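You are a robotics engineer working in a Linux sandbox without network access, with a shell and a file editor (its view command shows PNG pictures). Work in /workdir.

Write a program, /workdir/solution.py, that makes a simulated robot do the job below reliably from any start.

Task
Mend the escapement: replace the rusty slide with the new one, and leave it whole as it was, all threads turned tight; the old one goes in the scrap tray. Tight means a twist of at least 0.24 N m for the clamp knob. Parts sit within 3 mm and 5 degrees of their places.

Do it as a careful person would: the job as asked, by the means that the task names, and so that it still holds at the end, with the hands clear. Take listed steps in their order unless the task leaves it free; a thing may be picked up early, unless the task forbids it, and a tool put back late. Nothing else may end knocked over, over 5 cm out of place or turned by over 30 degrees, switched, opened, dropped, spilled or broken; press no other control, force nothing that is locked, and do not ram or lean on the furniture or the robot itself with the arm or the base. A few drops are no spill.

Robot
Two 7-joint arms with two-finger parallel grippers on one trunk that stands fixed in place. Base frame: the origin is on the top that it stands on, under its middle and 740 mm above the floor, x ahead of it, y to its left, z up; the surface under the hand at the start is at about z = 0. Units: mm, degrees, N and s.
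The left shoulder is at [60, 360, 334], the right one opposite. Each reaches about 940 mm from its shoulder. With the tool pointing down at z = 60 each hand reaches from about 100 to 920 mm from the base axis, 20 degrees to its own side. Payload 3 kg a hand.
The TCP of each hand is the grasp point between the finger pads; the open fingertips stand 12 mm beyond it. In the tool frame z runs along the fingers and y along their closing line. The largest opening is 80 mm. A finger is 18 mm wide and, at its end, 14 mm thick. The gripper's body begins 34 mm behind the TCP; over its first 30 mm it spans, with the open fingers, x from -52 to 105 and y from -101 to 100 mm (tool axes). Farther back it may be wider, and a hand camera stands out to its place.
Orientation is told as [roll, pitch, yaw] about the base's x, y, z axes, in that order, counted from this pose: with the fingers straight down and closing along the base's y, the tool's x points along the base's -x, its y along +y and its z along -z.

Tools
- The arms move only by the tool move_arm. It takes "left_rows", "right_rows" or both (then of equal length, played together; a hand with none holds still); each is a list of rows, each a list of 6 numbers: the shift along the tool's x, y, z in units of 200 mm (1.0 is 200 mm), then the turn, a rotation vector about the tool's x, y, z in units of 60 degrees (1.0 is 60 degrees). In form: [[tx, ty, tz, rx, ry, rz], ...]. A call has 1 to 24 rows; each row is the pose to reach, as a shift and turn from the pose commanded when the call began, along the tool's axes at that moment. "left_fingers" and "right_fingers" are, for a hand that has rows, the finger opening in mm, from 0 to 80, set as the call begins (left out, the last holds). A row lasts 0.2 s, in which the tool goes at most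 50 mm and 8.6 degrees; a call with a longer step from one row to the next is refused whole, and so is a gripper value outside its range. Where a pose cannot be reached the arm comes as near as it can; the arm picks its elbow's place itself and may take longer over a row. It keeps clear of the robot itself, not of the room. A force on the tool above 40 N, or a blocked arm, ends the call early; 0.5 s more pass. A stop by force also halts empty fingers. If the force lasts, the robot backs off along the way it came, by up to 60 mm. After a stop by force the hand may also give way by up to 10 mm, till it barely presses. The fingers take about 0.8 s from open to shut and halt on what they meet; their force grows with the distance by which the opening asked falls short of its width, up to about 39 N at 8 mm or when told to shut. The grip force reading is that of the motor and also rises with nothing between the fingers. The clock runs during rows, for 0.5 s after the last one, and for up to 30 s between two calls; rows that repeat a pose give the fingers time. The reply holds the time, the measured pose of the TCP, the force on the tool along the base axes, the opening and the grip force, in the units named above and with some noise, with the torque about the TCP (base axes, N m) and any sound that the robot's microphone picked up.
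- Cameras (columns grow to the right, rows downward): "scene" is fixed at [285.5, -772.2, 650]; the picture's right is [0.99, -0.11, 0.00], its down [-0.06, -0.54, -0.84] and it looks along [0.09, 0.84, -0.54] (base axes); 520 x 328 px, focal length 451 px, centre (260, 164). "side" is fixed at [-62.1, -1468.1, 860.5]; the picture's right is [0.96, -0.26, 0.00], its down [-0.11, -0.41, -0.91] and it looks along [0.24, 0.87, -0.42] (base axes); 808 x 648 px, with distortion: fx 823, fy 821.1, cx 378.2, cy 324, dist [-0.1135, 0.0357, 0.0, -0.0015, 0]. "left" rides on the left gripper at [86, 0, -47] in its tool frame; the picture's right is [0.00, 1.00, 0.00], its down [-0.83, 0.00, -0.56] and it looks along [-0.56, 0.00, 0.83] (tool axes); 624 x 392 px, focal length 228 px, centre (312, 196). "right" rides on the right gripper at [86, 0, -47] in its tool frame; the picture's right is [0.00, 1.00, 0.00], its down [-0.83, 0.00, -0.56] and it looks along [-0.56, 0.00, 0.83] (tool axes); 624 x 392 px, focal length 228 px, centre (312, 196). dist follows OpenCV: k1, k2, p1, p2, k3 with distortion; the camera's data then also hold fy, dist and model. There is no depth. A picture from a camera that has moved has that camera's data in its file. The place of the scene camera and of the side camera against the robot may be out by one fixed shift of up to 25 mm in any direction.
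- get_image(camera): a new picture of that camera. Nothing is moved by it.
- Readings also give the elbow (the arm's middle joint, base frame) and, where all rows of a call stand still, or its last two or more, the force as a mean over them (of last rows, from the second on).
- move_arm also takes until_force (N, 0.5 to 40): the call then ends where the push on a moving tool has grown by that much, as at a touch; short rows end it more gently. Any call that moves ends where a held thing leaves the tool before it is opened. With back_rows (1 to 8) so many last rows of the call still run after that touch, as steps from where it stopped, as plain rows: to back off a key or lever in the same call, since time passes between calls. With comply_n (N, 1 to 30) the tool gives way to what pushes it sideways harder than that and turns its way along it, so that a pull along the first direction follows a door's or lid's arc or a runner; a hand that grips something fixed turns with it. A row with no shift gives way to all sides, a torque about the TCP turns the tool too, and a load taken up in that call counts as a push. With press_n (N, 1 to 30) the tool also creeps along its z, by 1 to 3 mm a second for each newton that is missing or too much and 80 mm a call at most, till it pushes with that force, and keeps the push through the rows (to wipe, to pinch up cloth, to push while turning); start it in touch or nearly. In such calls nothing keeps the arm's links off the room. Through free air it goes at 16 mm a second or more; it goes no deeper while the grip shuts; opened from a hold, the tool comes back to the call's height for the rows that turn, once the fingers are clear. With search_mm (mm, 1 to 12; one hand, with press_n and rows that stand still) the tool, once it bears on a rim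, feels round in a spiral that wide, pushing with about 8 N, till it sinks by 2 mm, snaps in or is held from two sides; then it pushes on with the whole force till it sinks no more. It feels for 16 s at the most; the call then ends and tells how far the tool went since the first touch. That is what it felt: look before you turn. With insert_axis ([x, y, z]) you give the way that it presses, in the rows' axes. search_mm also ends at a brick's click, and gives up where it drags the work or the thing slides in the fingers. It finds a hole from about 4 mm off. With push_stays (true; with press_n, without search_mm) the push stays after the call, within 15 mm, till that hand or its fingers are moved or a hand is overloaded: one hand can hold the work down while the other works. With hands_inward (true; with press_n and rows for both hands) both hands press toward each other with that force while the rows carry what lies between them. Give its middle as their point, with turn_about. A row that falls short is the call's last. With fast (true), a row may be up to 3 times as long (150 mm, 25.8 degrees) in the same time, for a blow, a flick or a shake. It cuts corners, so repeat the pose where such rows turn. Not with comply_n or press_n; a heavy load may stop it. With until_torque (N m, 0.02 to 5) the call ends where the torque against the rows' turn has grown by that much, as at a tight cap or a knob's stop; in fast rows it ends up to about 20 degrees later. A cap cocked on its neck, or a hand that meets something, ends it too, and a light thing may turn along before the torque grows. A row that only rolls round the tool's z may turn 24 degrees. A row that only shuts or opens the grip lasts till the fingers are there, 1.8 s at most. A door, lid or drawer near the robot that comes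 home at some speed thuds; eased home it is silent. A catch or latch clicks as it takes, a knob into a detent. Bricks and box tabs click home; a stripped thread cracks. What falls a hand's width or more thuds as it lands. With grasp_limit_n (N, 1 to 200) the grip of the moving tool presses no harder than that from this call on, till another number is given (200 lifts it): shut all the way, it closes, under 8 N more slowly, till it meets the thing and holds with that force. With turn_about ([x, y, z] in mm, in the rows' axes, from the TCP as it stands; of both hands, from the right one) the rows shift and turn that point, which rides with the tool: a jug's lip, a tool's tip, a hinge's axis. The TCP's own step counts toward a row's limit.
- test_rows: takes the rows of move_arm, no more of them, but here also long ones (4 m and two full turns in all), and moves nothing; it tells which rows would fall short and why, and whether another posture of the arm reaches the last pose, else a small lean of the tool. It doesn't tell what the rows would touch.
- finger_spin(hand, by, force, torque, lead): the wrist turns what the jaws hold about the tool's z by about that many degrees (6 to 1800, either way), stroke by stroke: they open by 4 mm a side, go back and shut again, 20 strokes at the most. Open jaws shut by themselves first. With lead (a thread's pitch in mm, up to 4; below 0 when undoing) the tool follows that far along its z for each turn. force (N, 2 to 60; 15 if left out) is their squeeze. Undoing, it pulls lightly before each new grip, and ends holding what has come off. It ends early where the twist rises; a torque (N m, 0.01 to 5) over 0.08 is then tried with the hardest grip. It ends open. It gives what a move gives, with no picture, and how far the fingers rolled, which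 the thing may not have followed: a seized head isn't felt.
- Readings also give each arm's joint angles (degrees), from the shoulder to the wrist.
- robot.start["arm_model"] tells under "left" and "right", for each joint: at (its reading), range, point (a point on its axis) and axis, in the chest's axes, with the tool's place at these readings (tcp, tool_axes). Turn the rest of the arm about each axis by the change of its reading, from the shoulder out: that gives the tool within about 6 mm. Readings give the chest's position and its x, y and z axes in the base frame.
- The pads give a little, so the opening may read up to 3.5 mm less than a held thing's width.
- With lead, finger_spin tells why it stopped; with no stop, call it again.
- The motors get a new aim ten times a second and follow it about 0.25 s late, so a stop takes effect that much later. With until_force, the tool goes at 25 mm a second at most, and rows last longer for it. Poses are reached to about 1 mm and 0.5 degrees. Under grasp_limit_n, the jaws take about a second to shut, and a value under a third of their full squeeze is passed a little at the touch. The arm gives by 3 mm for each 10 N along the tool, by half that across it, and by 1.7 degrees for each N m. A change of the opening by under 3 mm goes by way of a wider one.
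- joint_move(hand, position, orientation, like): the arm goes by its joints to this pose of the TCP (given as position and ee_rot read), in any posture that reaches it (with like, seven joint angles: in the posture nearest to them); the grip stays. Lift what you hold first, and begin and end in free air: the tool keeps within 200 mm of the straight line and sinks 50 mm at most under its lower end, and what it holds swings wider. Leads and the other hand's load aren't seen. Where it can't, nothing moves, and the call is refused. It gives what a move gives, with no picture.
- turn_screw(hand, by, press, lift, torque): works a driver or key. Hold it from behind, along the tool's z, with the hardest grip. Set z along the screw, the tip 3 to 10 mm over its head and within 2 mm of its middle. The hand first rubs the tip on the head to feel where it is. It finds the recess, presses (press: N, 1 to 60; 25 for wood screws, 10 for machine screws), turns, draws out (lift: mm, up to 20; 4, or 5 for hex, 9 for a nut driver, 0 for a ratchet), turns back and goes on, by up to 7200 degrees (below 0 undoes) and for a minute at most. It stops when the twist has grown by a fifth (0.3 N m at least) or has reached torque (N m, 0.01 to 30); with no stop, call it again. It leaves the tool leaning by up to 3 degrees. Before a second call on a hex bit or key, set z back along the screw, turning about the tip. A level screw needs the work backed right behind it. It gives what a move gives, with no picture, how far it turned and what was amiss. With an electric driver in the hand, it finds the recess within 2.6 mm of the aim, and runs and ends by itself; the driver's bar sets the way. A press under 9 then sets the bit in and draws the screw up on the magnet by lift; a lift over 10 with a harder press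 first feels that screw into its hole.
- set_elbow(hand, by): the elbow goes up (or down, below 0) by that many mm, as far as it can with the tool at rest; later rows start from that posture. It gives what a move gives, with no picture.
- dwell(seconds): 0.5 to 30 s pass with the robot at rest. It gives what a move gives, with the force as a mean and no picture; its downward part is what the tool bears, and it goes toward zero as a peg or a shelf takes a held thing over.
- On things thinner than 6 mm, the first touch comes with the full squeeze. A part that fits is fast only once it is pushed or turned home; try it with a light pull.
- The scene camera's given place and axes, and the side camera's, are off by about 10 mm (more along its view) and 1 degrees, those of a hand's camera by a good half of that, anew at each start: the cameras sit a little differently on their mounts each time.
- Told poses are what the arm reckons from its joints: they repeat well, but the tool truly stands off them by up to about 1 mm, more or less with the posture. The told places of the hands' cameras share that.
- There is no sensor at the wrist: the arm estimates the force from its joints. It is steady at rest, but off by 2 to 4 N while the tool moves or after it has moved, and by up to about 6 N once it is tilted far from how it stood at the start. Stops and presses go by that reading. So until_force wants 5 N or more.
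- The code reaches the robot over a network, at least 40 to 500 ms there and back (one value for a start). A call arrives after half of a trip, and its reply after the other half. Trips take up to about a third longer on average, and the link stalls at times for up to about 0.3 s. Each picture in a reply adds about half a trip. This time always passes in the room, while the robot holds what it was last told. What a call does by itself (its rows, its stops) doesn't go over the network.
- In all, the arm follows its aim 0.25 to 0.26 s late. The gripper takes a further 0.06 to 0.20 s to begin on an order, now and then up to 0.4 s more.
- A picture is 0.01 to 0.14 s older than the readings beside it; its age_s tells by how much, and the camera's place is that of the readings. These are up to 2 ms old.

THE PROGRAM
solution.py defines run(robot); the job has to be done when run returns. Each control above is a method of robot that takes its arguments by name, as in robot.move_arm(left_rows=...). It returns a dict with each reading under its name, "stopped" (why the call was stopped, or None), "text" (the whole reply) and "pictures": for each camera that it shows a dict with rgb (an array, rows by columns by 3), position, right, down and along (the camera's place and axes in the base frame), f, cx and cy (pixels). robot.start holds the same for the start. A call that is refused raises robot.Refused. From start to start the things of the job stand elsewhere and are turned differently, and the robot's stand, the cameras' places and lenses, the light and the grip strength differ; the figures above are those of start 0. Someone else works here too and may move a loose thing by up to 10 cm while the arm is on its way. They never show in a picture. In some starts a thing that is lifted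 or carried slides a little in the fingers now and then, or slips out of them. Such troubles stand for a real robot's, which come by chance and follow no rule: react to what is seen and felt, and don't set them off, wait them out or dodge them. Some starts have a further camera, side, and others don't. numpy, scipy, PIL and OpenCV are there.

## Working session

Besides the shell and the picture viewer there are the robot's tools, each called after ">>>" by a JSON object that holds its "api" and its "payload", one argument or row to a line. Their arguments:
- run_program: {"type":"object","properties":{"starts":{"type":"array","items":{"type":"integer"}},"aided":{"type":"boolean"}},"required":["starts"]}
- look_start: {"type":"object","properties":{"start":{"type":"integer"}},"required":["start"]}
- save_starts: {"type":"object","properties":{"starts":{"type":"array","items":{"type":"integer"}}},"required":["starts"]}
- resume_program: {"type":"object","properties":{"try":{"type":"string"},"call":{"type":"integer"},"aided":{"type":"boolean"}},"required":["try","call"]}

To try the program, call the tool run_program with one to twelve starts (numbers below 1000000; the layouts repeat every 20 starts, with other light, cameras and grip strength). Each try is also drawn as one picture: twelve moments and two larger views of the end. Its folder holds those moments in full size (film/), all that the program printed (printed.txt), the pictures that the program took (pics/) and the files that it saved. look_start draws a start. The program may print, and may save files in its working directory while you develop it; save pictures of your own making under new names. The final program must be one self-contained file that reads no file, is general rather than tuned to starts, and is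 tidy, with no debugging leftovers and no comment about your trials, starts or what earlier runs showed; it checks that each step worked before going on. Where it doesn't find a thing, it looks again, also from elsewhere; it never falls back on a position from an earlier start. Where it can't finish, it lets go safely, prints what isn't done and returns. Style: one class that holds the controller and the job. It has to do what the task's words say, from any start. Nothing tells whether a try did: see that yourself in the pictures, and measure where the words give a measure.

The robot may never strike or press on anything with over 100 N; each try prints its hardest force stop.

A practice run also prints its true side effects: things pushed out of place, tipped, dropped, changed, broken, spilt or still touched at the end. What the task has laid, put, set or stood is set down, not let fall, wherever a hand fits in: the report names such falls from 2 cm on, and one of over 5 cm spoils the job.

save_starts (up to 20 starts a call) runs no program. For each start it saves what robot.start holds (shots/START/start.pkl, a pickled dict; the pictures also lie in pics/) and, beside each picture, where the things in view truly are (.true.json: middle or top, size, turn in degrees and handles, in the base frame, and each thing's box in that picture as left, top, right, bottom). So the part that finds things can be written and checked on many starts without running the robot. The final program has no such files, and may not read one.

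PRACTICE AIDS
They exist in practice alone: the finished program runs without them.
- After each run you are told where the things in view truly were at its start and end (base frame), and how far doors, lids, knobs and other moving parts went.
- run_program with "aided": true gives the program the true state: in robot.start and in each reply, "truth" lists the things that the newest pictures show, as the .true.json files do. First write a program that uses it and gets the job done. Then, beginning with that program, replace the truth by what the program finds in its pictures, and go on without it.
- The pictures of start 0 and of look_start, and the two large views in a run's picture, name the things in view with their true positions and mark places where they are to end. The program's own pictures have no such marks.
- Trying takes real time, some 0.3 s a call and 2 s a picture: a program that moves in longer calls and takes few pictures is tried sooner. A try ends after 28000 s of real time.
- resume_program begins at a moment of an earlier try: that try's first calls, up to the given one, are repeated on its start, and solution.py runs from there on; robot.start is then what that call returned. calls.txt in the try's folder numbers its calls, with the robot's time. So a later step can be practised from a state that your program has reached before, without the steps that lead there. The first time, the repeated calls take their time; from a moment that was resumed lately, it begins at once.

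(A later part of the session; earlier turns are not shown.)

>>> {"api": "run_program", "payload": {
  "starts": [242,240,241,244,246,247,248,250,252,253,255,256],
  "aided": true
}}

```text
start 242: the program ran to its end; ended at 1428 s after 609 calls; force stops 0; side effects: none; picture: runs/058_start242/film.png
truly, at the start (base frame, mm): new slide middle [475.0, -187.0, 10.0], turned 31.0 degrees; cover plate middle [340.0, -70.0, 68.0], turned -90.0 degrees; clamp knob middle [340.0, -70.0, 87.0], turned -90.0 degrees; scrap tray top [310.0, 210.0, 4.0], turned -90.0 degrees; leaflet middle [528.0, 249.0, 133.0], turned -90.0 degrees
truly, at the end (base frame, mm): new slide middle [340.0, -70.0, 52.0], turned -90.0 degrees; cover plate middle [340.0, -69.0, 68.0], turned -90.0 degrees; clamp knob middle [340.0, -70.0, 87.0], turned 1.0 degrees; rusty slide middle [309.0, 209.0, 14.0], turned -30.0 degrees; scrap tray top [310.0, 210.0, 4.0], turned -90.0 degrees; scrap tray middle [310.0, 210.0, 15.0], turned -90.0 degrees; leaflet middle [542.0, 250.0, 133.0], turned -87.0 degrees
311 rig drop of rusty slide
397 the rusty slide was hemmed in
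465 the rusty slide was hemmed in
536 the rusty slide was hemmed in
603 the rusty slide was hemmed in
666 the rusty slide was hemmed in
722 the rusty slide was hemmed in
775 the rusty slide was hemmed in
836 the rusty slide was hemmed in
897 the rusty slide was hemmed in
959 the rusty slide was hemmed in
1030 the rusty slide was hemmed in
The escapement is mended.
t 1428.3 calls 609

start 240: the program ran to its end; ended at 739 s after 419 calls; force stops 0; side effects: none; picture: runs/058_start240/film.png
truly, at the start (base frame, mm): new slide middle [241.0, -173.0, 10.0], turned 3.0 degrees; cover plate middle [240.0, -20.0, 68.0], turned -90.0 degrees; clamp knob middle [240.0, -20.0, 87.0], turned -90.0 degrees; scrap tray top [210.0, 260.0, 4.0], turned -90.0 degrees; leaflet middle [447.0, 195.0, 133.0], turned -74.0 degrees; scrap tray middle [210.0, 260.0, 15.0], turned -90.0 degrees
truly, at the end (base frame, mm): new slide middle [240.0, -19.0, 52.0], turned -90.0 degrees; cover plate middle [240.0, -21.0, 68.0], turned -90.0 degrees; clamp knob middle [240.0, -20.0, 87.0], turned -121.0 degrees; rusty slide middle [210.0, 261.0, 14.0], turned -30.0 degrees; scrap tray top [210.0, 260.0, 4.0], turned -90.0 degrees; leaflet middle [447.0, 195.0, 133.0], turned -74.0 degrees; scrap tray middle [210.0, 260.0, 15.0], turned -90.0 degrees
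207 rig drop of clamp knob
264 the clamp knob was hemmed in
The escapement is mended.
t 738.7 calls 419

start 241: the program ran to its end; ended at 901 s after 473 calls; force stops 1, the hardest at 40 N; side effects: none; picture: runs/058_start241/film.png
truly, at the start (base frame, mm): new slide middle [280.0, -323.0, 10.0], turned 171.0 degrees; cover plate middle [290.0, -120.0, 68.0], turned -90.0 degrees; clamp knob middle [290.0, -120.0, 87.0], turned -90.0 degrees; scrap tray top [260.0, 160.0, 4.0], turned -90.0 degrees; leaflet middle [542.0, 139.0, 133.0], turned -100.0 degrees
truly, at the end (base frame, mm): new slide middle [269.0, -254.0, 12.0], turned 177.0 degrees; cover plate middle [542.0, -239.0, 5.0], turned 0.0 degrees; clamp knob middle [419.0, -271.0, 15.0], turned 120.0 degrees; rusty slide middle [260.0, 170.0, 16.0], turned -180.0 degrees; scrap tray top [260.0, 160.0, 4.0], turned -90.0 degrees
248 rig drop of rusty slide
307 the rusty slide was hemmed in
372 the rusty slide was hemmed in
482 the left hand did not arrive (stopped in row 13 (left hand): the held thing left the tool; the commanded pose is now the measured one)
537 the new slide was hemmed in
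598 the new slide was hemmed in
657 the new slide was hemmed in
710 the new slide was hemmed in
764 the new slide was hemmed in
822 the new slide was hemmed in
870 there is no place in reach for the new slide
872 there is no place in reach for the new slide
873 there is no place in reach for the new slide
875 there is no place in reach for the new slide
876 there is no place in reach for the new slide
878 there is no place in reach for the new slide
880 there is no place in reach for the new slide
881 there is no place in reach for the new slide
882 there is no place in reach for the new slide
884 there is no place in reach for the new slide
Not done: fit the new slide, fit the cover plate, fit the clamp knob, tighten the clamp knob.
t 901.1 calls 473

start 244: the program ran to its end; ended at 971 s after 547 calls; force stops 0; side effects: none; picture: runs/058_start244/film.png
truly, at the start (base frame, mm): new slide middle [264.0, -176.0, 10.0], turned 158.0 degrees; cover plate middle [240.0, -20.0, 68.0], turned -90.0 degrees; clamp knob middle [240.0, -20.0, 87.0], turned -90.0 degrees; scrap tray top [210.0, 260.0, 4.0], turned -90.0 degrees; leaflet middle [453.0, 176.0, 133.0], turned -98.0 degrees
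truly, at the end (base frame, mm): new slide middle [240.0, -20.0, 52.0], turned -90.0 degrees; cover plate middle [240.0, -20.0, 68.0], turned -90.0 degrees; clamp knob middle [240.0, -20.0, 87.0], turned -180.0 degrees; rusty slide middle [204.0, 251.0, 14.0], turned 120.0 degrees; scrap tray top [210.0, 260.0, 4.0], turned -90.0 degrees; leaflet middle [461.0, 175.0, 133.0], turned -97.0 degrees; scrap tray middle [210.0, 260.0, 15.0], turned -90.0 degrees
243 rig drop of rusty slide
301 the rusty slide was hemmed in
362 the rusty slide was hemmed in
410 the rusty slide was hemmed in
462 the rusty slide was hemmed in
512 the rusty slide was hemmed in
562 the rusty slide was hemmed in
619 the rusty slide was hemmed in
620 the right hand did not arrive (out of reach)
785 the clamp knob is not where it was
The escapement is mended.
t 970.9 calls 547

start 246: the program ran to its end; ended at 599 s after 355 calls; force stops 0; side effects: none; picture: runs/058_start246/film.png
truly, at the start (base frame, mm): new slide middle [456.0, -118.0, 10.0], turned -114.0 degrees; cover plate middle [290.0, -70.0, 68.0], turned -90.0 degrees; clamp knob middle [290.0, -70.0, 87.0], turned -90.0 degrees; scrap tray top [260.0, 210.0, 4.0], turned -90.0 degrees; leaflet middle [536.0, 185.0, 133.0], turned -84.0 degrees; scrap tray middle [260.0, 210.0, 15.0], turned -90.0 degrees
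truly, at the end (base frame, mm): new slide middle [290.0, -70.0, 52.0], turned -90.0 degrees; cover plate middle [290.0, -70.0, 67.0], turned -90.0 degrees; clamp knob middle [290.0, -70.0, 87.0], turned -3.0 degrees; rusty slide middle [260.0, 210.0, 14.0], turned -30.0 degrees; scrap tray top [260.0, 210.0, 4.0], turned -90.0 degrees; scrap tray middle [260.0, 210.0, 15.0], turned -90.0 degrees; leaflet middle [542.0, 187.0, 133.0], turned -83.0 degrees
230 rig drop of cover plate
370 the cover plate was hemmed in
The escapement is mended.
t 599.4 calls 355

start 247: the program ran to its end; ended at 690 s after 429 calls; force stops 0; side effects: none; picture: runs/058_start247/film.png
truly, at the start (base frame, mm): new slide middle [266.0, -273.0, 10.0], turned -148.0 degrees; cover plate middle [290.0, -120.0, 68.0], turned -90.0 degrees; clamp knob middle [290.0, -120.0, 87.0], turned -90.0 degrees; rusty slide middle [290.0, -120.0, 52.0], turned -90.0 degrees; scrap tray top [260.0, 160.0, 4.0], turned -90.0 degrees; leaflet middle [561.0, 135.0, 133.0], turned -102.0 degrees; scrap tray middle [260.0, 160.0, 15.0], turned -90.0 degrees
truly, at the end (base frame, mm): cover plate middle [291.0, -119.0, 68.0], turned -90.0 degrees; clamp knob middle [290.0, -120.0, 87.0], turned -4.0 degrees; rusty slide middle [260.0, 160.0, 16.0], turned 150.0 degrees; scrap tray top [260.0, 160.0, 4.0], turned -90.0 degrees; scrap tray middle [260.0, 160.0, 15.0], turned -90.0 degrees; leaflet middle [571.0, 134.0, 133.0], turned -101.0 degrees
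243 rig drop of rusty slide
283 there is no place in reach for the rusty slide
306 the right hand did not arrive (out of reach)
The escapement is mended.
t 689.9 calls 429

start 248: the program ran to its end; ended at 639 s after 396 calls; force stops 0; side effects: none; picture: runs/058_start248/film.png
truly, at the start (base frame, mm): new slide middle [433.0, -275.0, 10.0], turned 39.0 degrees; cover plate middle [340.0, -120.0, 68.0], turned -90.0 degrees; clamp knob middle [340.0, -120.0, 87.0], turned -90.0 degrees; scrap tray top [310.0, 160.0, 4.0], turned -90.0 degrees; leaflet middle [591.0, 163.0, 133.0], turned -94.0 degrees; scrap tray middle [310.0, 160.0, 15.0], turned -90.0 degrees
truly, at the end (base frame, mm): new slide middle [340.0, -120.0, 52.0], turned -90.0 degrees; cover plate middle [340.0, -120.0, 68.0], turned -90.0 degrees; clamp knob middle [340.0, -120.0, 87.0], turned -2.0 degrees; rusty slide middle [311.0, 161.0, 16.0], turned -150.0 degrees; scrap tray top [310.0, 160.0, 4.0], turned -90.0 degrees; scrap tray middle [310.0, 160.0, 15.0], turned -90.0 degrees; leaflet middle [612.0, 164.0, 133.0], turned -90.0 degrees
244 the rusty slide is not between the fingers
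289 rig drop of rusty slide
The escapement is mended.
t 638.9 calls 396

start 250: the program ran to its end; ended at 955 s after 489 calls; force stops 0; side effects: none; picture: runs/058_start250/film.png
truly, at the start (base frame, mm): new slide middle [196.0, -137.0, 10.0], turned 143.0 degrees; cover plate middle [240.0, 30.0, 68.0], turned -90.0 degrees; clamp knob middle [240.0, 30.0, 87.0], turned -90.0 degrees; rusty slide middle [240.0, 30.0, 52.0], turned -90.0 degrees; scrap tray top [210.0, 310.0, 4.0], turned -90.0 degrees; leaflet middle [484.0, 296.0, 133.0], turned -95.0 degrees; scrap tray middle [210.0, 310.0, 15.0], turned -90.0 degrees
truly, at the end (base frame, mm): new slide middle [240.0, 30.0, 52.0], turned -90.0 degrees; cover plate middle [240.0, 30.0, 67.0], turned -90.0 degrees; clamp knob middle [240.0, 30.0, 87.0], turned -3.0 degrees; rusty slide middle [203.0, 311.0, 14.0], turned -61.0 degrees; scrap tray top [210.0, 310.0, 4.0], turned -90.0 degrees; scrap tray middle [210.0, 310.0, 15.0], turned -90.0 degrees; leaflet middle [493.0, 296.0, 133.0], turned -93.0 degrees
290 rig drop of rusty slide
357 the rusty slide was hemmed in
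408 the rusty slide was hemmed in
457 the rusty slide was hemmed in
506 the rusty slide was hemmed in
566 the rusty slide was hemmed in
The escapement is mended.
t 954.7 calls 489

start 252: the program ran to its end; ended at 747 s after 469 calls; force stops 0; side effects: none; picture: runs/058_start252/film.png
truly, at the start (base frame, mm): new slide middle [188.0, -239.0, 10.0], turned 158.0 degrees; cover plate middle [240.0, 30.0, 68.0], turned -90.0 degrees; clamp knob middle [240.0, 30.0, 87.0], turned -90.0 degrees; scrap tray top [210.0, 310.0, 4.0], turned -90.0 degrees; leaflet middle [483.0, 292.0, 133.0], turned -81.0 degrees
truly, at the end (base frame, mm): new slide middle [240.0, 30.0, 52.0], turned -90.0 degrees; cover plate middle [240.0, 29.0, 68.0], turned -90.0 degrees; clamp knob middle [240.0, 30.0, 87.0], turned -172.0 degrees; rusty slide middle [207.0, 301.0, 16.0], turned 0.0 degrees; scrap tray top [210.0, 310.0, 4.0], turned -90.0 degrees; scrap tray middle [210.0, 310.0, 15.0], turned -90.0 degrees; leaflet middle [490.0, 294.0, 133.0], turned -80.0 degrees
247 rig drop of rusty slide
292 there is no place in reach for the rusty slide
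410 the right hand did not arrive (out of reach)
The escapement is mended.
t 747.3 calls 469

start 253: the program ran to its end; ended at 599 s after 368 calls; force stops 0; side effects: none; picture: runs/058_start253/film.png
truly, at the start (base frame, mm): new slide middle [184.0, -173.0, 10.0], turned 70.0 degrees; cover plate middle [340.0, -20.0, 68.0], turned -90.0 degrees; clamp knob middle [340.0, -20.0, 87.0], turned -90.0 degrees; scrap tray top [310.0, 260.0, 4.0], turned -90.0 degrees; leaflet middle [536.0, 328.0, 133.0], turned -73.0 degrees; scrap tray middle [310.0, 260.0, 15.0], turned -90.0 degrees
truly, at the end (base frame, mm): new slide middle [340.0, -19.0, 52.0], turned -90.0 degrees; cover plate middle [340.0, -20.0, 68.0], turned -90.0 degrees; clamp knob middle [340.0, -20.0, 87.0], turned 3.0 degrees; rusty slide middle [309.0, 259.0, 16.0], turned 30.0 degrees; scrap tray top [310.0, 260.0, 4.0], turned -90.0 degrees; scrap tray middle [310.0, 260.0, 15.0], turned -90.0 degrees
259 rig drop of rusty slide
The escapement is mended.
t 598.8 calls 368

start 255: the program ran to its end; ended at 804 s after 434 calls; force stops 0; side effects: none; picture: runs/058_start255/film.png
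truly, at the start (base frame, mm): new slide middle [180.0, -165.0, 10.0], turned 155.0 degrees; cover plate middle [290.0, -70.0, 68.0], turned -90.0 degrees; clamp knob middle [290.0, -70.0, 87.0], turned -90.0 degrees; scrap tray top [260.0, 210.0, 4.0], turned -90.0 degrees; leaflet middle [573.0, 124.0, 133.0], turned -84.0 degrees; scrap tray middle [260.0, 210.0, 15.0], turned -90.0 degrees
truly, at the end (base frame, mm): new slide middle [290.0, -70.0, 52.0], turned -90.0 degrees; cover plate middle [289.0, -70.0, 68.0], turned -90.0 degrees; clamp knob middle [290.0, -70.0, 87.0], turned -2.0 degrees; rusty slide middle [261.0, 210.0, 14.0], turned -150.0 degrees; scrap tray top [260.0, 210.0, 4.0], turned -90.0 degrees; leaflet middle [577.0, 125.0, 133.0], turned -83.0 degrees; scrap tray middle [260.0, 210.0, 15.0], turned -90.0 degrees
236 rig drop of cover plate
382 the cover plate was hemmed in
435 the cover plate was hemmed in
493 the cover plate was hemmed in
561 the cover plate was hemmed in
The escapement is mended.
t 803.5 calls 434

start 256: the program ran to its end; ended at 1547 s after 769 calls; force stops 0; side effects: none; picture: runs/058_start256/film.png
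truly, at the start (base frame, mm): new slide middle [417.0, -81.0, 10.0], turned -63.0 degrees; cover plate middle [290.0, -120.0, 68.0], turned -90.0 degrees; clamp knob middle [290.0, -120.0, 87.0], turned -90.0 degrees; scrap tray top [260.0, 160.0, 4.0], turned -90.0 degrees; leaflet middle [483.0, 236.0, 133.0], turned -92.0 degrees
truly, at the end (base frame, mm): new slide middle [290.0, -119.0, 52.0], turned -90.0 degrees; cover plate middle [290.0, -120.0, 68.0], turned -90.0 degrees; clamp knob middle [290.0, -120.0, 87.0], turned -1.0 degrees; rusty slide middle [261.0, 160.0, 16.0], turned 30.0 degrees; scrap tray top [260.0, 160.0, 4.0], turned -90.0 degrees; scrap tray middle [260.0, 160.0, 15.0], turned -90.0 degrees
276 rig drop of rusty slide
351 the rusty slide was hemmed in
409 the rusty slide was hemmed in
458 the rusty slide was hemmed in
504 the rusty slide was hemmed in
558 the rusty slide was hemmed in
617 the rusty slide was hemmed in
674 the rusty slide was hemmed in
722 the rusty slide was hemmed in
779 the rusty slide was hemmed in
826 the rusty slide was hemmed in
876 the rusty slide was hemmed in
935 the rusty slide was hemmed in
978 the rusty slide was hemmed in
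1032 the rusty slide was hemmed in
1087 the rusty slide was hemmed in
1130 the rusty slide was hemmed in
1182 the rusty slide was hemmed in
1318 the cover plate has moved
The escapement is mended.
t 1546.5 calls 769
```

```bash
cd /workdir; W=200 dev/L 058 256 320 470 | head -120
```

```text
 327 #173 R 13 [273.8,10.9,370.3] [-0.1,19.9,179.8] F [-1.4,1.1,-3.6] Tz 0.03 op 80.1 0.1 j [68,-27,-2,143,-23,58,-102] 
 331 #174 R 0 {'hand': 'right','position': [467.9608960093865,-524.8269011030013,450.0],'orientation': [0,0,-22.0],'like': [-22,0,0,120,0,70,0.0]} [468.1,-524.8,450.2] [0.1,-0.1,-22.1] F [-1.4,2.8,-1.
 331 > swing left -36.96 
 334 #175 L 0 {'hand': 'left','position': [411.56428388240414,95.42004176761168,450.0],'orientation': [0,0,-36.964357106747904],'like': [36.964357106747904,0,0,120,0,70,0.0]} [412.4,95.9,449.9] [-0.1,
 334 #176 test left every row is in reach
 334 < best_in_reach {merit=47.03 hand=left goal=<367.5 128.5 16.8|0.0 0.0 0.0 v> shift=[-0,-45.0] press=0}
 334 > travel left <367.5 128.5 101.8|0.0 0.0 0.0 v> {'fingers': 0}
 338 #177 L 15 {f: 0.0} [367,128.9,101.4] [0,0.1,-0.1] F [0,-1,0.3] Tz 0.11 op 0.0 26.1 j [28,2,8,159,-1,19,38] 
 344 #178 L 24 {'until_force': 6} [368,128.8,19.0] [0.1,0.1,-0.1] F [-0.5,0,-0.3] Tz 0.16 op 0.0 25.4 j [33,20,2,155,-9,5,43] 
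 345 #179 L 1 {'until_force': 6} [367.2,128.2,16.9] [0.1,0.1,-0.1] F [-0.2,0.6,-1.2] Tz 0.1 op 0.0 25.9 j [33,20,2,155,-9,4,44] 
 348 #180 L 11 {'until_force': 20} [367.4,84,18.5] [0,0.1,0.0] F [0.5,1.5,3.3] Tz 0.06 op 0.0 25.8 j [38,22,3,151,-7,7,47] 
 351 #181 L 9 [367,83.3,150.1] [0,0.1,-0.1] F [-0.4,0,-1.1] Tz 0.04 op 0.0 25.9 j [34,-3,8,154,1,29,41] 
 351 !! raised in pick_up RuntimeError('the rusty slide was hemmed in')
 351 > recover 
 351 > locate rusty slide 
 351 > overview left 340 100 
 351 > travel left <340.0 10.0 380.0|0.0 20.0 0.0 v> {'fingers': 80}
 354 #182 L 12 {f: 80.0} [339.3,9.8,380.3] [0.2,19.7,0.2] F [0.7,1.2,0.2] Tz 0.07 op 80.1 0.1 j [39,-11,6,122,15,83,41] 
 354 > travel left <340.0 100.0 380.0|0.0 20.0 0.0 v> {'fingers': 80}
 357 #184 L 8 {f: 80.0} [339.7,99.7,380.2] [0,20.1,0.1] F [1.3,-1.1,0.2] Tz 0.08 op 80.1 0.0 j [35,-21,1,132,12,86,34] 
 357 > travel left <340.0 190.0 380.0|0.0 20.0 0.0 v> {'fingers': 80}
 359 #186 L 8 {f: 80.0} [339.6,189.6,380.3] [0,20.2,0.1] F [0.5,-1.1,-0.6] Tz -0.02 op 80.1 0.0 j [32,-30,-5,139,7,89,27] 
 359 < overview [view185,view183,view187]
 359 > map_leaflet [view185,view183,view187] 
 359 > textured_points [view185,view183,view187] 
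 359 < textured_points arr(32745,3)
 359 < leaflet [[386,10,7.0],[584,453,270.0]]
 359 > refresh_places [view185,view183,view187] 
 359 > spot scrap tray [view185,view183,view187] 
 359 < spot <259.7 160.9 0.0|0.0 0.0 90.2>
 359 > spot new slide [view185,view183,view187] 
 359 < spot <420.7 -81.3 0.0|0.0 0.0 -62.6>
 359 > spot clamp knob [view185,view183,view187] 
 359 < spot <421.3 -269.8 0.0|0.0 0.0 125.6>
 359 > spot cover plate [view185,view183,view187] 
 359 < spot <543.7 -150.7 0.0|0.0 0.0 -44.8>
 359 > spot rusty slide [view185,view183,view187] [50,50,50,50,50..] 
 359 < spot <362.2 32.9 13.0|-75.2 -12.1 -106.1>
 359 > close_views left [371.7,30.7,15.5] 
 359 > best_in_reach 8 
 359 #188 test left every row is in reach
 359 < best_in_reach {merit=-73.51 hand=left goal=<371.7 30.7 150.5|0.0 20.0 180.0 v>}
 359 > travel left <371.7 30.7 150.5|0.0 20.0 180.0 v> {'fingers': 80}
 369 #189 L 24 {f: 80.0} [366.6,55.2,225.2] [-0.1,20.2,-152.3] F [-0.2,-0.4,-0.5] Tz 0.15 op 80.1 0.0 j [52,-11,-3,150,-32,41,-79] 
 372 #190 L 7 {f: 80.0} [372.2,30.5,150.0] [0,19.8,180.0] F [-0.5,0.2,-0.5] Tz 0.04 op 80.1 0.1 j [50,2,-5,151,-47,19,-91] 
 372 > best_in_reach 6 
 372 #192 test left every row is in reach
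 372 < best_in_reach {merit=-46.50 hand=left goal=<293.2 41.0 150.5|0.0 20.0 -135.0 v>}
 372 > travel left <293.2 41.0 150.5|0.0 20.0 -135.0 v> {'fingers': 80}
 375 #193 L 11 {f: 80.0} [292.7,40.8,150.4] [0.2,20,-135.1] F [1.5,-1.7,-0.5] Tz 0.09 op 80.1 0.0 j [56,-3,3,153,-31,40,-50] 
 375 > best_in_reach 13 
 375 #195 test left every row is in reach
 375 < best_in_reach {merit=-37.51 hand=left goal=<293.2 -71.5 150.5|0.0 20.0 -135.0 v>}
 375 > travel left <293.2 -71.5 150.5|0.0 20.0 -135.0 v> {'fingers': 80}
 378 #196 L 8 {f: 80.0} [293.3,-71.4,150.2] [0.2,20.1,-135.1] F [0.8,0.3,0.8] Tz 0.04 op 80.1 0.0 j [65,11,1,133,-27,46,-48] 
 378 < close_views [view191,view194,view197]
 378 > spot rusty slide [view191,view194,view197] [50,50,50,50,50..] {'grain': 0.7}
 378 < spot <360.8 32.4 12.3|-83.8 -0.5 -102.3>
 378 < LOCATED rusty slide <359.5 32.8 12.4|-90.0 0.0 77.6 v> TRUE [[370,31,12.0],77,90]
 378 > scrap_old_slide 
 378 > pick_up rusty slide 
 378 > choose_grip rusty slide 
 378 > best_in_reach 0 
 378 > shove_out rusty slide 
 378 > shoves rusty slide <359.5 32.8 12.4|-90.0 0.0 77.6 v> arr(3160,3) 
 378 < shoves []
 378 > best_in_reach 0 
 378 > shoves rusty slide <359.5 32.8 12.4|-90.0 0.0 77.6 v> arr(3160,3) 
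 378 < shoves [{merit=14.04 hand=left goal=<369.8 29.0 36.4|8.2 11.9 1.7 v> shift=[-0,-30.0] press=2},{merit=14.04 hand=right goal=<369.8 29.0 36.4|8.2 11.9 1.7 v> shift=[-0,-30.0] press=2},{merit=13.
 378 > best_in_reach 10 
 378 #198 test left every row is in reach
 378 < best_in_reach {merit=14.04 hand=left goal=<369.8 29.0 36.4|8.2 11.9 1.7 v> shift=[-0,-30.0] press=2}
 378 > travel left <369.8 29.0 121.4|8.2 11.9 1.7 v> {'fingers': 0}
 396 #199 L 24 {f: 0.0} [370,29,121.4] [8.2,12,1.9] F [1.3,-1.5,0.8] Tz 0.06 op 0.0 28.2 j [55,12,-9,136,7,46,42] 
 397 #200 L 1 {f: 0.0} [369.9,29,121.5] [8.2,11.9,1.8] F [1.3,-1.2,1.4] Tz 0.06 op 0.0 28.3 j [55,12,-9,136,7,46,42] 
 403 #201 L 24 {'until_force': 6} [370,28.7,39.9] [8.2,11.9,1.8] F [1.2,-1,0.8] Tz 0.2 op 0.0 27.7 j [56,24,-9,135,12,36,37] 
 404 #202 L 6 {'until_force': 6} [370.4,28.9,39.3] [8.1,11.9,1.8] F [0.1,-0.9,0.5] Tz 0.13 op 0.0 27.5 j [56,24,-9,135,12,36,37] STOP r 3 (left hand): force
 406 #203 L 8 {'until_force': 20} [370.7,-0.7,39.1] [8.1,11.8,1.9] F [0.5,0.4,5.7] Tz -0.04 op 0.0 28.0 j [57,26,-8,130,13,38,40] 
 409 #204 L 8 [369.9,-0.2,149.8] [8.2,11.9,1.8] F [0.8,-0.7,1.6] Tz -0.08 op 0.0 28.3 j [58,11,-10,132,7,51,44] 
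 409 !! raised in pick_up RuntimeError('the rusty slide was hemmed in')
 409 > recover 
 409 > locate rusty slide 
 409 > overview left 340 100 
 409 > travel left <340.0 10.0 380.0|0.0 20.0 0.0 v> {'fingers': 80}
 412 #205 L 11 {f: 80.0} [339.2,9.3,380.3] [0.4,19.9,0.1] F [0.9,-0.1,0.5] Tz -0.06 op 80.1 0.0 j [56,-11,-10,122,12,83,44] 
 412 > travel left <340.0 100.0 380.0|0.0 20.0 0.0 v> {'fingers': 80}
 414 #207 L 8 {f: 80.0} [339.7,100.1,379.5] [0.2,19.8,0.0] F [0.4,-1.2,0.3] Tz -0.1 op 80.1 0.1 j [54,-22,-16,132,7,84,39] 
 414 > travel left <340.0 190.0 380.0|0.0 20.0 0.0 v> {'fingers': 80}
 417 #209 L 8 {f: 80.0} [339.7,190.1,380.1] [-0.1,19.9,-0.1] F [1,-1.4,-0.1] Tz -0.13 op 80.1 0.0 j [50,-32,-20,139,0,88,34] 
 417 < overview [view208,view206,view210]
 417 > map_leaflet [view208,view206,view210] 
 417 > textured_points [view208,view206,view210] 
 417 < textured_points arr(33042,3)
 417 < leaflet [[387,10,7.0],[583,454,270.0]]
 417 > refresh_places [view208,view206,view210] 
 417 > spot scrap tray [view208,view206,view210] 
 417 < spot <260.3 161.0 0.0|0.0 0.0 90.3>
 417 > spot new slide [view208,view206,view210] 
 417 < spot <421.4 -81.7 0.0|0.0 0.0 -62.7>
 417 > spot clamp knob [view208,view206,view210] 
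 417 < spot <421.6 -269.6 0.0|0.0 0.0 129.3>
 417 > spot cover plate [view208,view206,view210] 
 417 < spot <544.1 -150.3 0.0|0.0 0.0 -44.7>
 417 > spot rusty slide [view208,view206,view210] [50,50,50,50,50..] 
 417 < spot <361.4 5.0 18.7|-73.9 20.6 -96.4>
 417 > close_views left [370.8,3,21.3] 
 417 > best_in_reach 8 
 417 #211 test left every row is in reach
 417 < best_in_reach {merit=-63.42 hand=left goal=<435.8 -62.0 156.3|0.0 20.0 -90.0 v>}
 417 > travel left <435.8 -62.0 156.3|0.0 20.0 -90.0 v> {'fingers': 80}
 426 #212 L 20 {f: 80.0} [434.9,-62.1,156.0] [0.1,20,-89.9] F [1.8,-1.2,0.9] Tz 0.17 op 80.1 0.0 j [64,25,-13,111,-8,61,-34] 
 426 > best_in_reach 10 
 426 #214 test left every row is in reach
 426 < best_in_reach {merit=-37.51 hand=left goal=<338.3 -5.7 156.3|0.0 20.0 -90.0 v>}
 426 > travel left <338.3 -5.7 156.3|0.0 20.0 -90.0 v> {'fingers': 80}
 429 #215 L 8 {f: 80.0} [338.3,-5.7,155.9] [-0.2,20,-90.1] F [1.9,-0.3,1.0] Tz 0.0 op 80.1 0.1 j [67,10,-11,133,-11,55,-26] 
 429 > best_in_reach 12 
 429 #217 test left every row is in reach
 429 < best_in_reach {merit=-37.50 hand=left goal=<338.3 -118.3 156.3|0.0 20.0 -90.0 v>}
 429 > travel left <338.3 -118.3 156.3|0.0 20.0 -90.0 v> {'fingers': 80}
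```

```bash
cd /workdir; dev/S 058 241 440 900 | cut -c1-220 | head -120
```

```text
 451 < LOCATED rusty slide <260.0 157.8 17.2|90.0 0.0 1.1 v> TRUE [[260,170,16.0],-180,90]
 462 < choose_grip {merit=43.75 hand=left goal=<283.0 -322.3 17.0|0.0 0.0 172.2 v> hold=<0.0 0.0 -17.0|0.0 0.0 -0.0> width=24
 479 > insert 42 
 482 #269 L 19 [286.2,-195.3,119.7] [0.3,-0.3,-127.0] F [-0.2,-0.4,-0.2] Tz 0.01 op 0.0 30.2 j [40,29,28,116,-21,39,-45] STOP r 13 (left hand): the held thing left the tool
 482 !! raised in travel ('the left hand did not arrive (r 13 (left hand): the held thing left the tool
 507 < LOCATED new slide <257.4 -224.2 12.6|90.0 0.0 -0.1 v> TRUE [[257,-215,12.0],-180,90]
 537 !! raised in pick_up ('the new slide was hemmed in')
 570 < LOCATED new slide <260.5 -233.5 12.5|90.0 0.0 0.2 v> TRUE [[260,-225,12.0],-179,90]
 598 !! raised in pick_up ('the new slide was hemmed in')
 629 < LOCATED new slide <260.6 -233.4 12.2|90.0 0.0 179.1> TRUE [[260,-225,12.0],179,90]
 657 !! raised in pick_up ('the new slide was hemmed in')
 688 < LOCATED new slide <260.6 -235.9 13.0|90.0 0.0 178.8> TRUE [[260,-227,12.0],179,90]
 710 !! raised in pick_up ('the new slide was hemmed in')
 742 < LOCATED new slide <260.7 -238.7 12.9|90.0 0.0 178.0> TRUE [[260,-230,12.0],178,90]
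 764 !! raised in pick_up ('the new slide was hemmed in')
 796 < LOCATED new slide <260.6 -240.4 12.3|90.0 0.0 176.2> TRUE [[261,-232,12.0],177,90]
 822 !! raised in pick_up ('the new slide was hemmed in')
 851 < LOCATED new slide <268.5 -262.5 12.4|90.0 0.0 177.0> TRUE [[268,-254,12.0],177,90]
 851 < choose_grip {merit=-185.58 hand=left goal=<268.9 -254.9 19.0|0.0 20.0 -93.0 v> hold=<9.4 -0.0 -3.6|70.0 0.0 90.0 v> width=76
 870 !! raised in carry_over ('there is no place in reach for the new slide')
 872 !! raised in carry_over ('there is no place in reach for the new slide')
 873 !! raised in carry_over ('there is no place in reach for the new slide')
 875 !! raised in carry_over ('there is no place in reach for the new slide')
 876 !! raised in carry_over ('there is no place in reach for the new slide')
 878 !! raised in carry_over ('there is no place in reach for the new slide')
 880 !! raised in carry_over ('there is no place in reach for the new slide')
 881 !! raised in carry_over ('there is no place in reach for the new slide')
 882 !! raised in carry_over ('there is no place in reach for the new slide')
 884 !! raised in carry_over ('there is no place in reach for the new slide')
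```

```bash
cd /workdir; W=200 dev/L 058 241 500 875 | grep -E "best_in_reach \{merit.*press|until_force|LOCATED|choose_grip \{|landings|carry_over|set_aside" | cut -c1-200
```

```text
 507 < LOCATED new slide <257.4 -224.2 12.6|90.0 0.0 -0.1 v> TRUE [[257,-215,12.0],-180,90]
 507 < best_in_reach {merit=154.64 hand=left goal=<256.9 -215.9 36.7|-8.2 11.9 178.3 v> shift=[31.1,-115.9] press=2}
 525 #291 L 24 {'until_force': 6} [256.7,-216.4,40.1] [-8.1,11.9,178.2] F [-0.6,-1.1,0.6] Tz 0.06 op 0.0 30.3 j [38,48,38,105,-56,53,-71] 
 526 #292 L 6 {'until_force': 6} [257.1,-216.4,38.6] [-8,11.8,178.2] F [-0.2,-1.5,0.5] Tz 0.02 op 0.0 30.3 j [39,48,38,105,-56,53,-71] STOP r 5 (left hand): force
 532 #293 L 24 {'until_force': 20} [286.9,-326.8,36.2] [-8.1,11.8,178.2] F [-1.2,0.1,-0.4] Tz -0.1 op 0.0 30.4 j [51,64,36,72,-52,65,-82] 
 533 #294 L 1 {'until_force': 20} [288.5,-331.4,35.5] [-8.2,11.8,178.2] F [-1.1,-0.4,0.6] Tz -0.25 op 0.0 30.0 j [51,65,36,70,-52,66,-82] 
 570 < LOCATED new slide <260.5 -233.5 12.5|90.0 0.0 0.2 v> TRUE [[260,-225,12.0],-179,90]
 570 < best_in_reach {merit=151.82 hand=left goal=<259.1 -224.6 36.5|-8.2 11.9 148.3 v> shift=[-0,-70.0] press=2}
 590 #321 L 24 {'until_force': 6} [259.6,-224.9,39.9] [-8.3,12,148.2] F [-0.8,-2,1.0] Tz 0.13 op 0.0 30.7 j [28,54,50,107,-73,54,-92] 
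 591 #322 L 6 {'until_force': 6} [259.2,-225,39.4] [-8.2,12,148.2] F [-0.4,-2.7,1.6] Tz 0.13 op 0.0 30.5 j [28,54,50,107,-73,54,-92] STOP r 4 (left hand): force
 594 #323 L 15 {'until_force': 20} [259.5,-283.5,37.0] [-8.3,12,148.2] F [-0.2,-1.6,1.1] Tz 0.05 op 0.0 29.9 j [36,60,48,94,-71,58,-96] 
 629 < LOCATED new slide <260.6 -233.4 12.2|90.0 0.0 179.1> TRUE [[260,-225,12.0],179,90]
 629 < best_in_reach {merit=151.83 hand=left goal=<259.8 -224.9 36.2|-8.2 11.9 163.3 v> shift=[-0,-70.0] press=2}
 648 #349 L 24 {'until_force': 6} [259.4,-225.2,39.1] [-8.2,12.1,163.2] F [-0.1,-1.9,1.9] Tz -0.04 op 0.0 30.1 j [31,54,48,105,-68,57,-80] 
 649 #350 L 6 {'until_force': 6} [259.7,-225.2,39.0] [-8.2,12.1,163.2] F [0,-1.5,2.5] Tz -0.06 op 0.0 30.1 j [31,54,48,105,-68,57,-80] STOP r 4 (left hand): force
 653 #351 L 15 {'until_force': 20} [260.2,-295.4,36.8] [-8.2,12,163.2] F [-0.3,-0.8,0.8] Tz -0.1 op 0.0 29.8 j [40,62,46,87,-66,62,-85] 
 688 < LOCATED new slide <260.6 -235.9 13.0|90.0 0.0 178.8> TRUE [[260,-227,12.0],179,90]
 688 < best_in_reach {merit=155.28 hand=left goal=<262.0 -227.1 36.8|8.0 -0.0 45.0 v> shift=[-0,-70.0] press=2}
 702 #376 L 24 {'until_force': 6} [261.8,-227.2,39.7] [7.9,0.1,44.9] F [0.6,-0.2,1.2] Tz 0.13 op 0.0 26.7 j [72,41,-2,104,7,43,110] 
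 703 #377 L 6 {'until_force': 6} [261.7,-227.3,37.9] [7.9,0,44.9] F [1.6,0.7,0.8] Tz 0.16 op 0.0 26.9 j [72,41,-2,104,7,43,110] STOP r 3 (left hand): force
 707 #378 L 16 {'until_force': 20} [262.1,-297.3,35.3] [7.9,0,44.9] F [1.4,0.5,1.0] Tz 0.03 op 0.0 27.2 j [71,51,2,84,3,52,115] 
 742 < LOCATED new slide <260.7 -238.7 12.9|90.0 0.0 178.0> TRUE [[260,-230,12.0],178,90]
 742 < best_in_reach {merit=155.38 hand=left goal=<261.0 -230.4 36.7|8.0 0.0 0.0 v> shift=[-0,-70.0] press=2}
 756 #403 L 24 {'until_force': 6} [260.8,-230.7,39.1] [8,-0.1,0.1] F [1,-0.7,0.5] Tz 0.22 op 0.0 29.9 j [57,43,16,102,-19,46,84] 
 758 #404 L 5 {'until_force': 6} [261.3,-231,37.1] [7.9,-0.1,0.1] F [0.8,-0.1,1.1] Tz 0.17 op 0.0 30.3 j [57,43,16,102,-19,46,84] STOP r 5 (left hand): force
 761 #405 L 16 {'until_force': 20} [261.3,-287.9,34.9] [8,-0.1,0.1] F [0.1,1.1,-0.2] Tz -0.04 op 0.0 30.3 j [61,51,15,86,-18,53,84] 
 796 < LOCATED new slide <260.6 -240.4 12.3|90.0 0.0 176.2> TRUE [[261,-232,12.0],177,90]
 796 < best_in_reach {merit=156.06 hand=left goal=<260.4 -231.9 36.2|-8.0 0.0 150.0 v> shift=[18.1,-67.6] press=2}
 814 #429 L 24 {'until_force': 6} [260.7,-232.1,37.9] [-8.1,-0.2,149.8] F [1,-0.1,2.4] Tz 0.17 op 0.0 28.1 j [38,50,38,101,-46,52,-109] 
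 816 #430 L 5 {'until_force': 6} [260.4,-232.2,37.9] [-8,-0.2,149.8] F [0.1,-0.3,0.4] Tz 0.15 op 0.0 28.0 j [38,50,38,101,-46,52,-109] STOP r 4 (left hand): force
 820 #431 L 15 {'until_force': 20} [279,-299,35.3] [-8.1,-0.2,149.8] F [0.5,0.2,-0.3] Tz -0.01 op 0.0 28.1 j [45,60,37,81,-45,60,-114] 
 851 < LOCATED new slide <268.5 -262.5 12.4|90.0 0.0 177.0> TRUE [[268,-254,12.0],177,90]
 851 < choose_grip {merit=-185.58 hand=left goal=<268.9 -254.9 19.0|0.0 20.0 -93.0 v> hold=<9.4 -0.0 -3.6|70.0 0.0 90.0 v> width=76 opening=80}
 864 #454 L 18 {'until_force': 10} [268.8,-254.9,47.4] [-0.1,19.9,-92.9] F [-0.4,0.1,1.1] Tz 0.06 op 80.1 0.1 j [36,68,55,79,-56,83,6] 
 867 #457 L 9 {'until_force': 10} [269,-255.3,19.4] [-0.1,19.9,-92.9] F [-0.7,-0.2,1.4] Tz 0.18 op 80.1 0.1 j [37,70,53,78,-57,81,6] 
 870 #459 L 4 {'until_force': 20} [268.6,-255.3,33.8] [-0.2,19.9,-93.0] F [0,-0.3,-2.3] Tz -0.22 op 75.9 38.8 j [36,69,54,79,-56,82,6] 
 870 > set_aside 
 870 > carry_over 0 
 870 !! raised in carry_over RuntimeError('there is no place in reach for the new slide')
 872 #460 L 3 {'until_force': 20} [268.8,-255.6,49.1] [-0.2,19.9,-92.9] F [-0.2,-0.1,-2.7] Tz -0.12 op 75.9 39.3 j [36,67,54,79,-55,82,6] 
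 872 > set_aside 
 872 > carry_over 0 
 872 !! raised in carry_over RuntimeError('there is no place in reach for the new slide')
 873 #461 L 3 {'until_force': 20} [268.9,-255.7,64.3] [-0.2,19.9,-92.9] F [-0.1,0.1,-2.8] Tz -0.2 op 75.9 38.5 j [36,66,55,80,-54,83,6] 
 873 > set_aside 
 873 > carry_over 0 
 873 !! raised in carry_over RuntimeError('there is no place in reach for the new slide')
 875 #462 L 4 {'until_force': 20} [268.3,-254.9,79.4] [-0.2,19.9,-92.9] F [-0.1,0.7,-3.3] Tz 0.03 op 75.9 39.3 j [35,64,55,80,-53,84,6] 
 875 > set_aside 
 875 > carry_over 0 
 875 !! raised in carry_over RuntimeError('there is no place in reach for the new slide')
```

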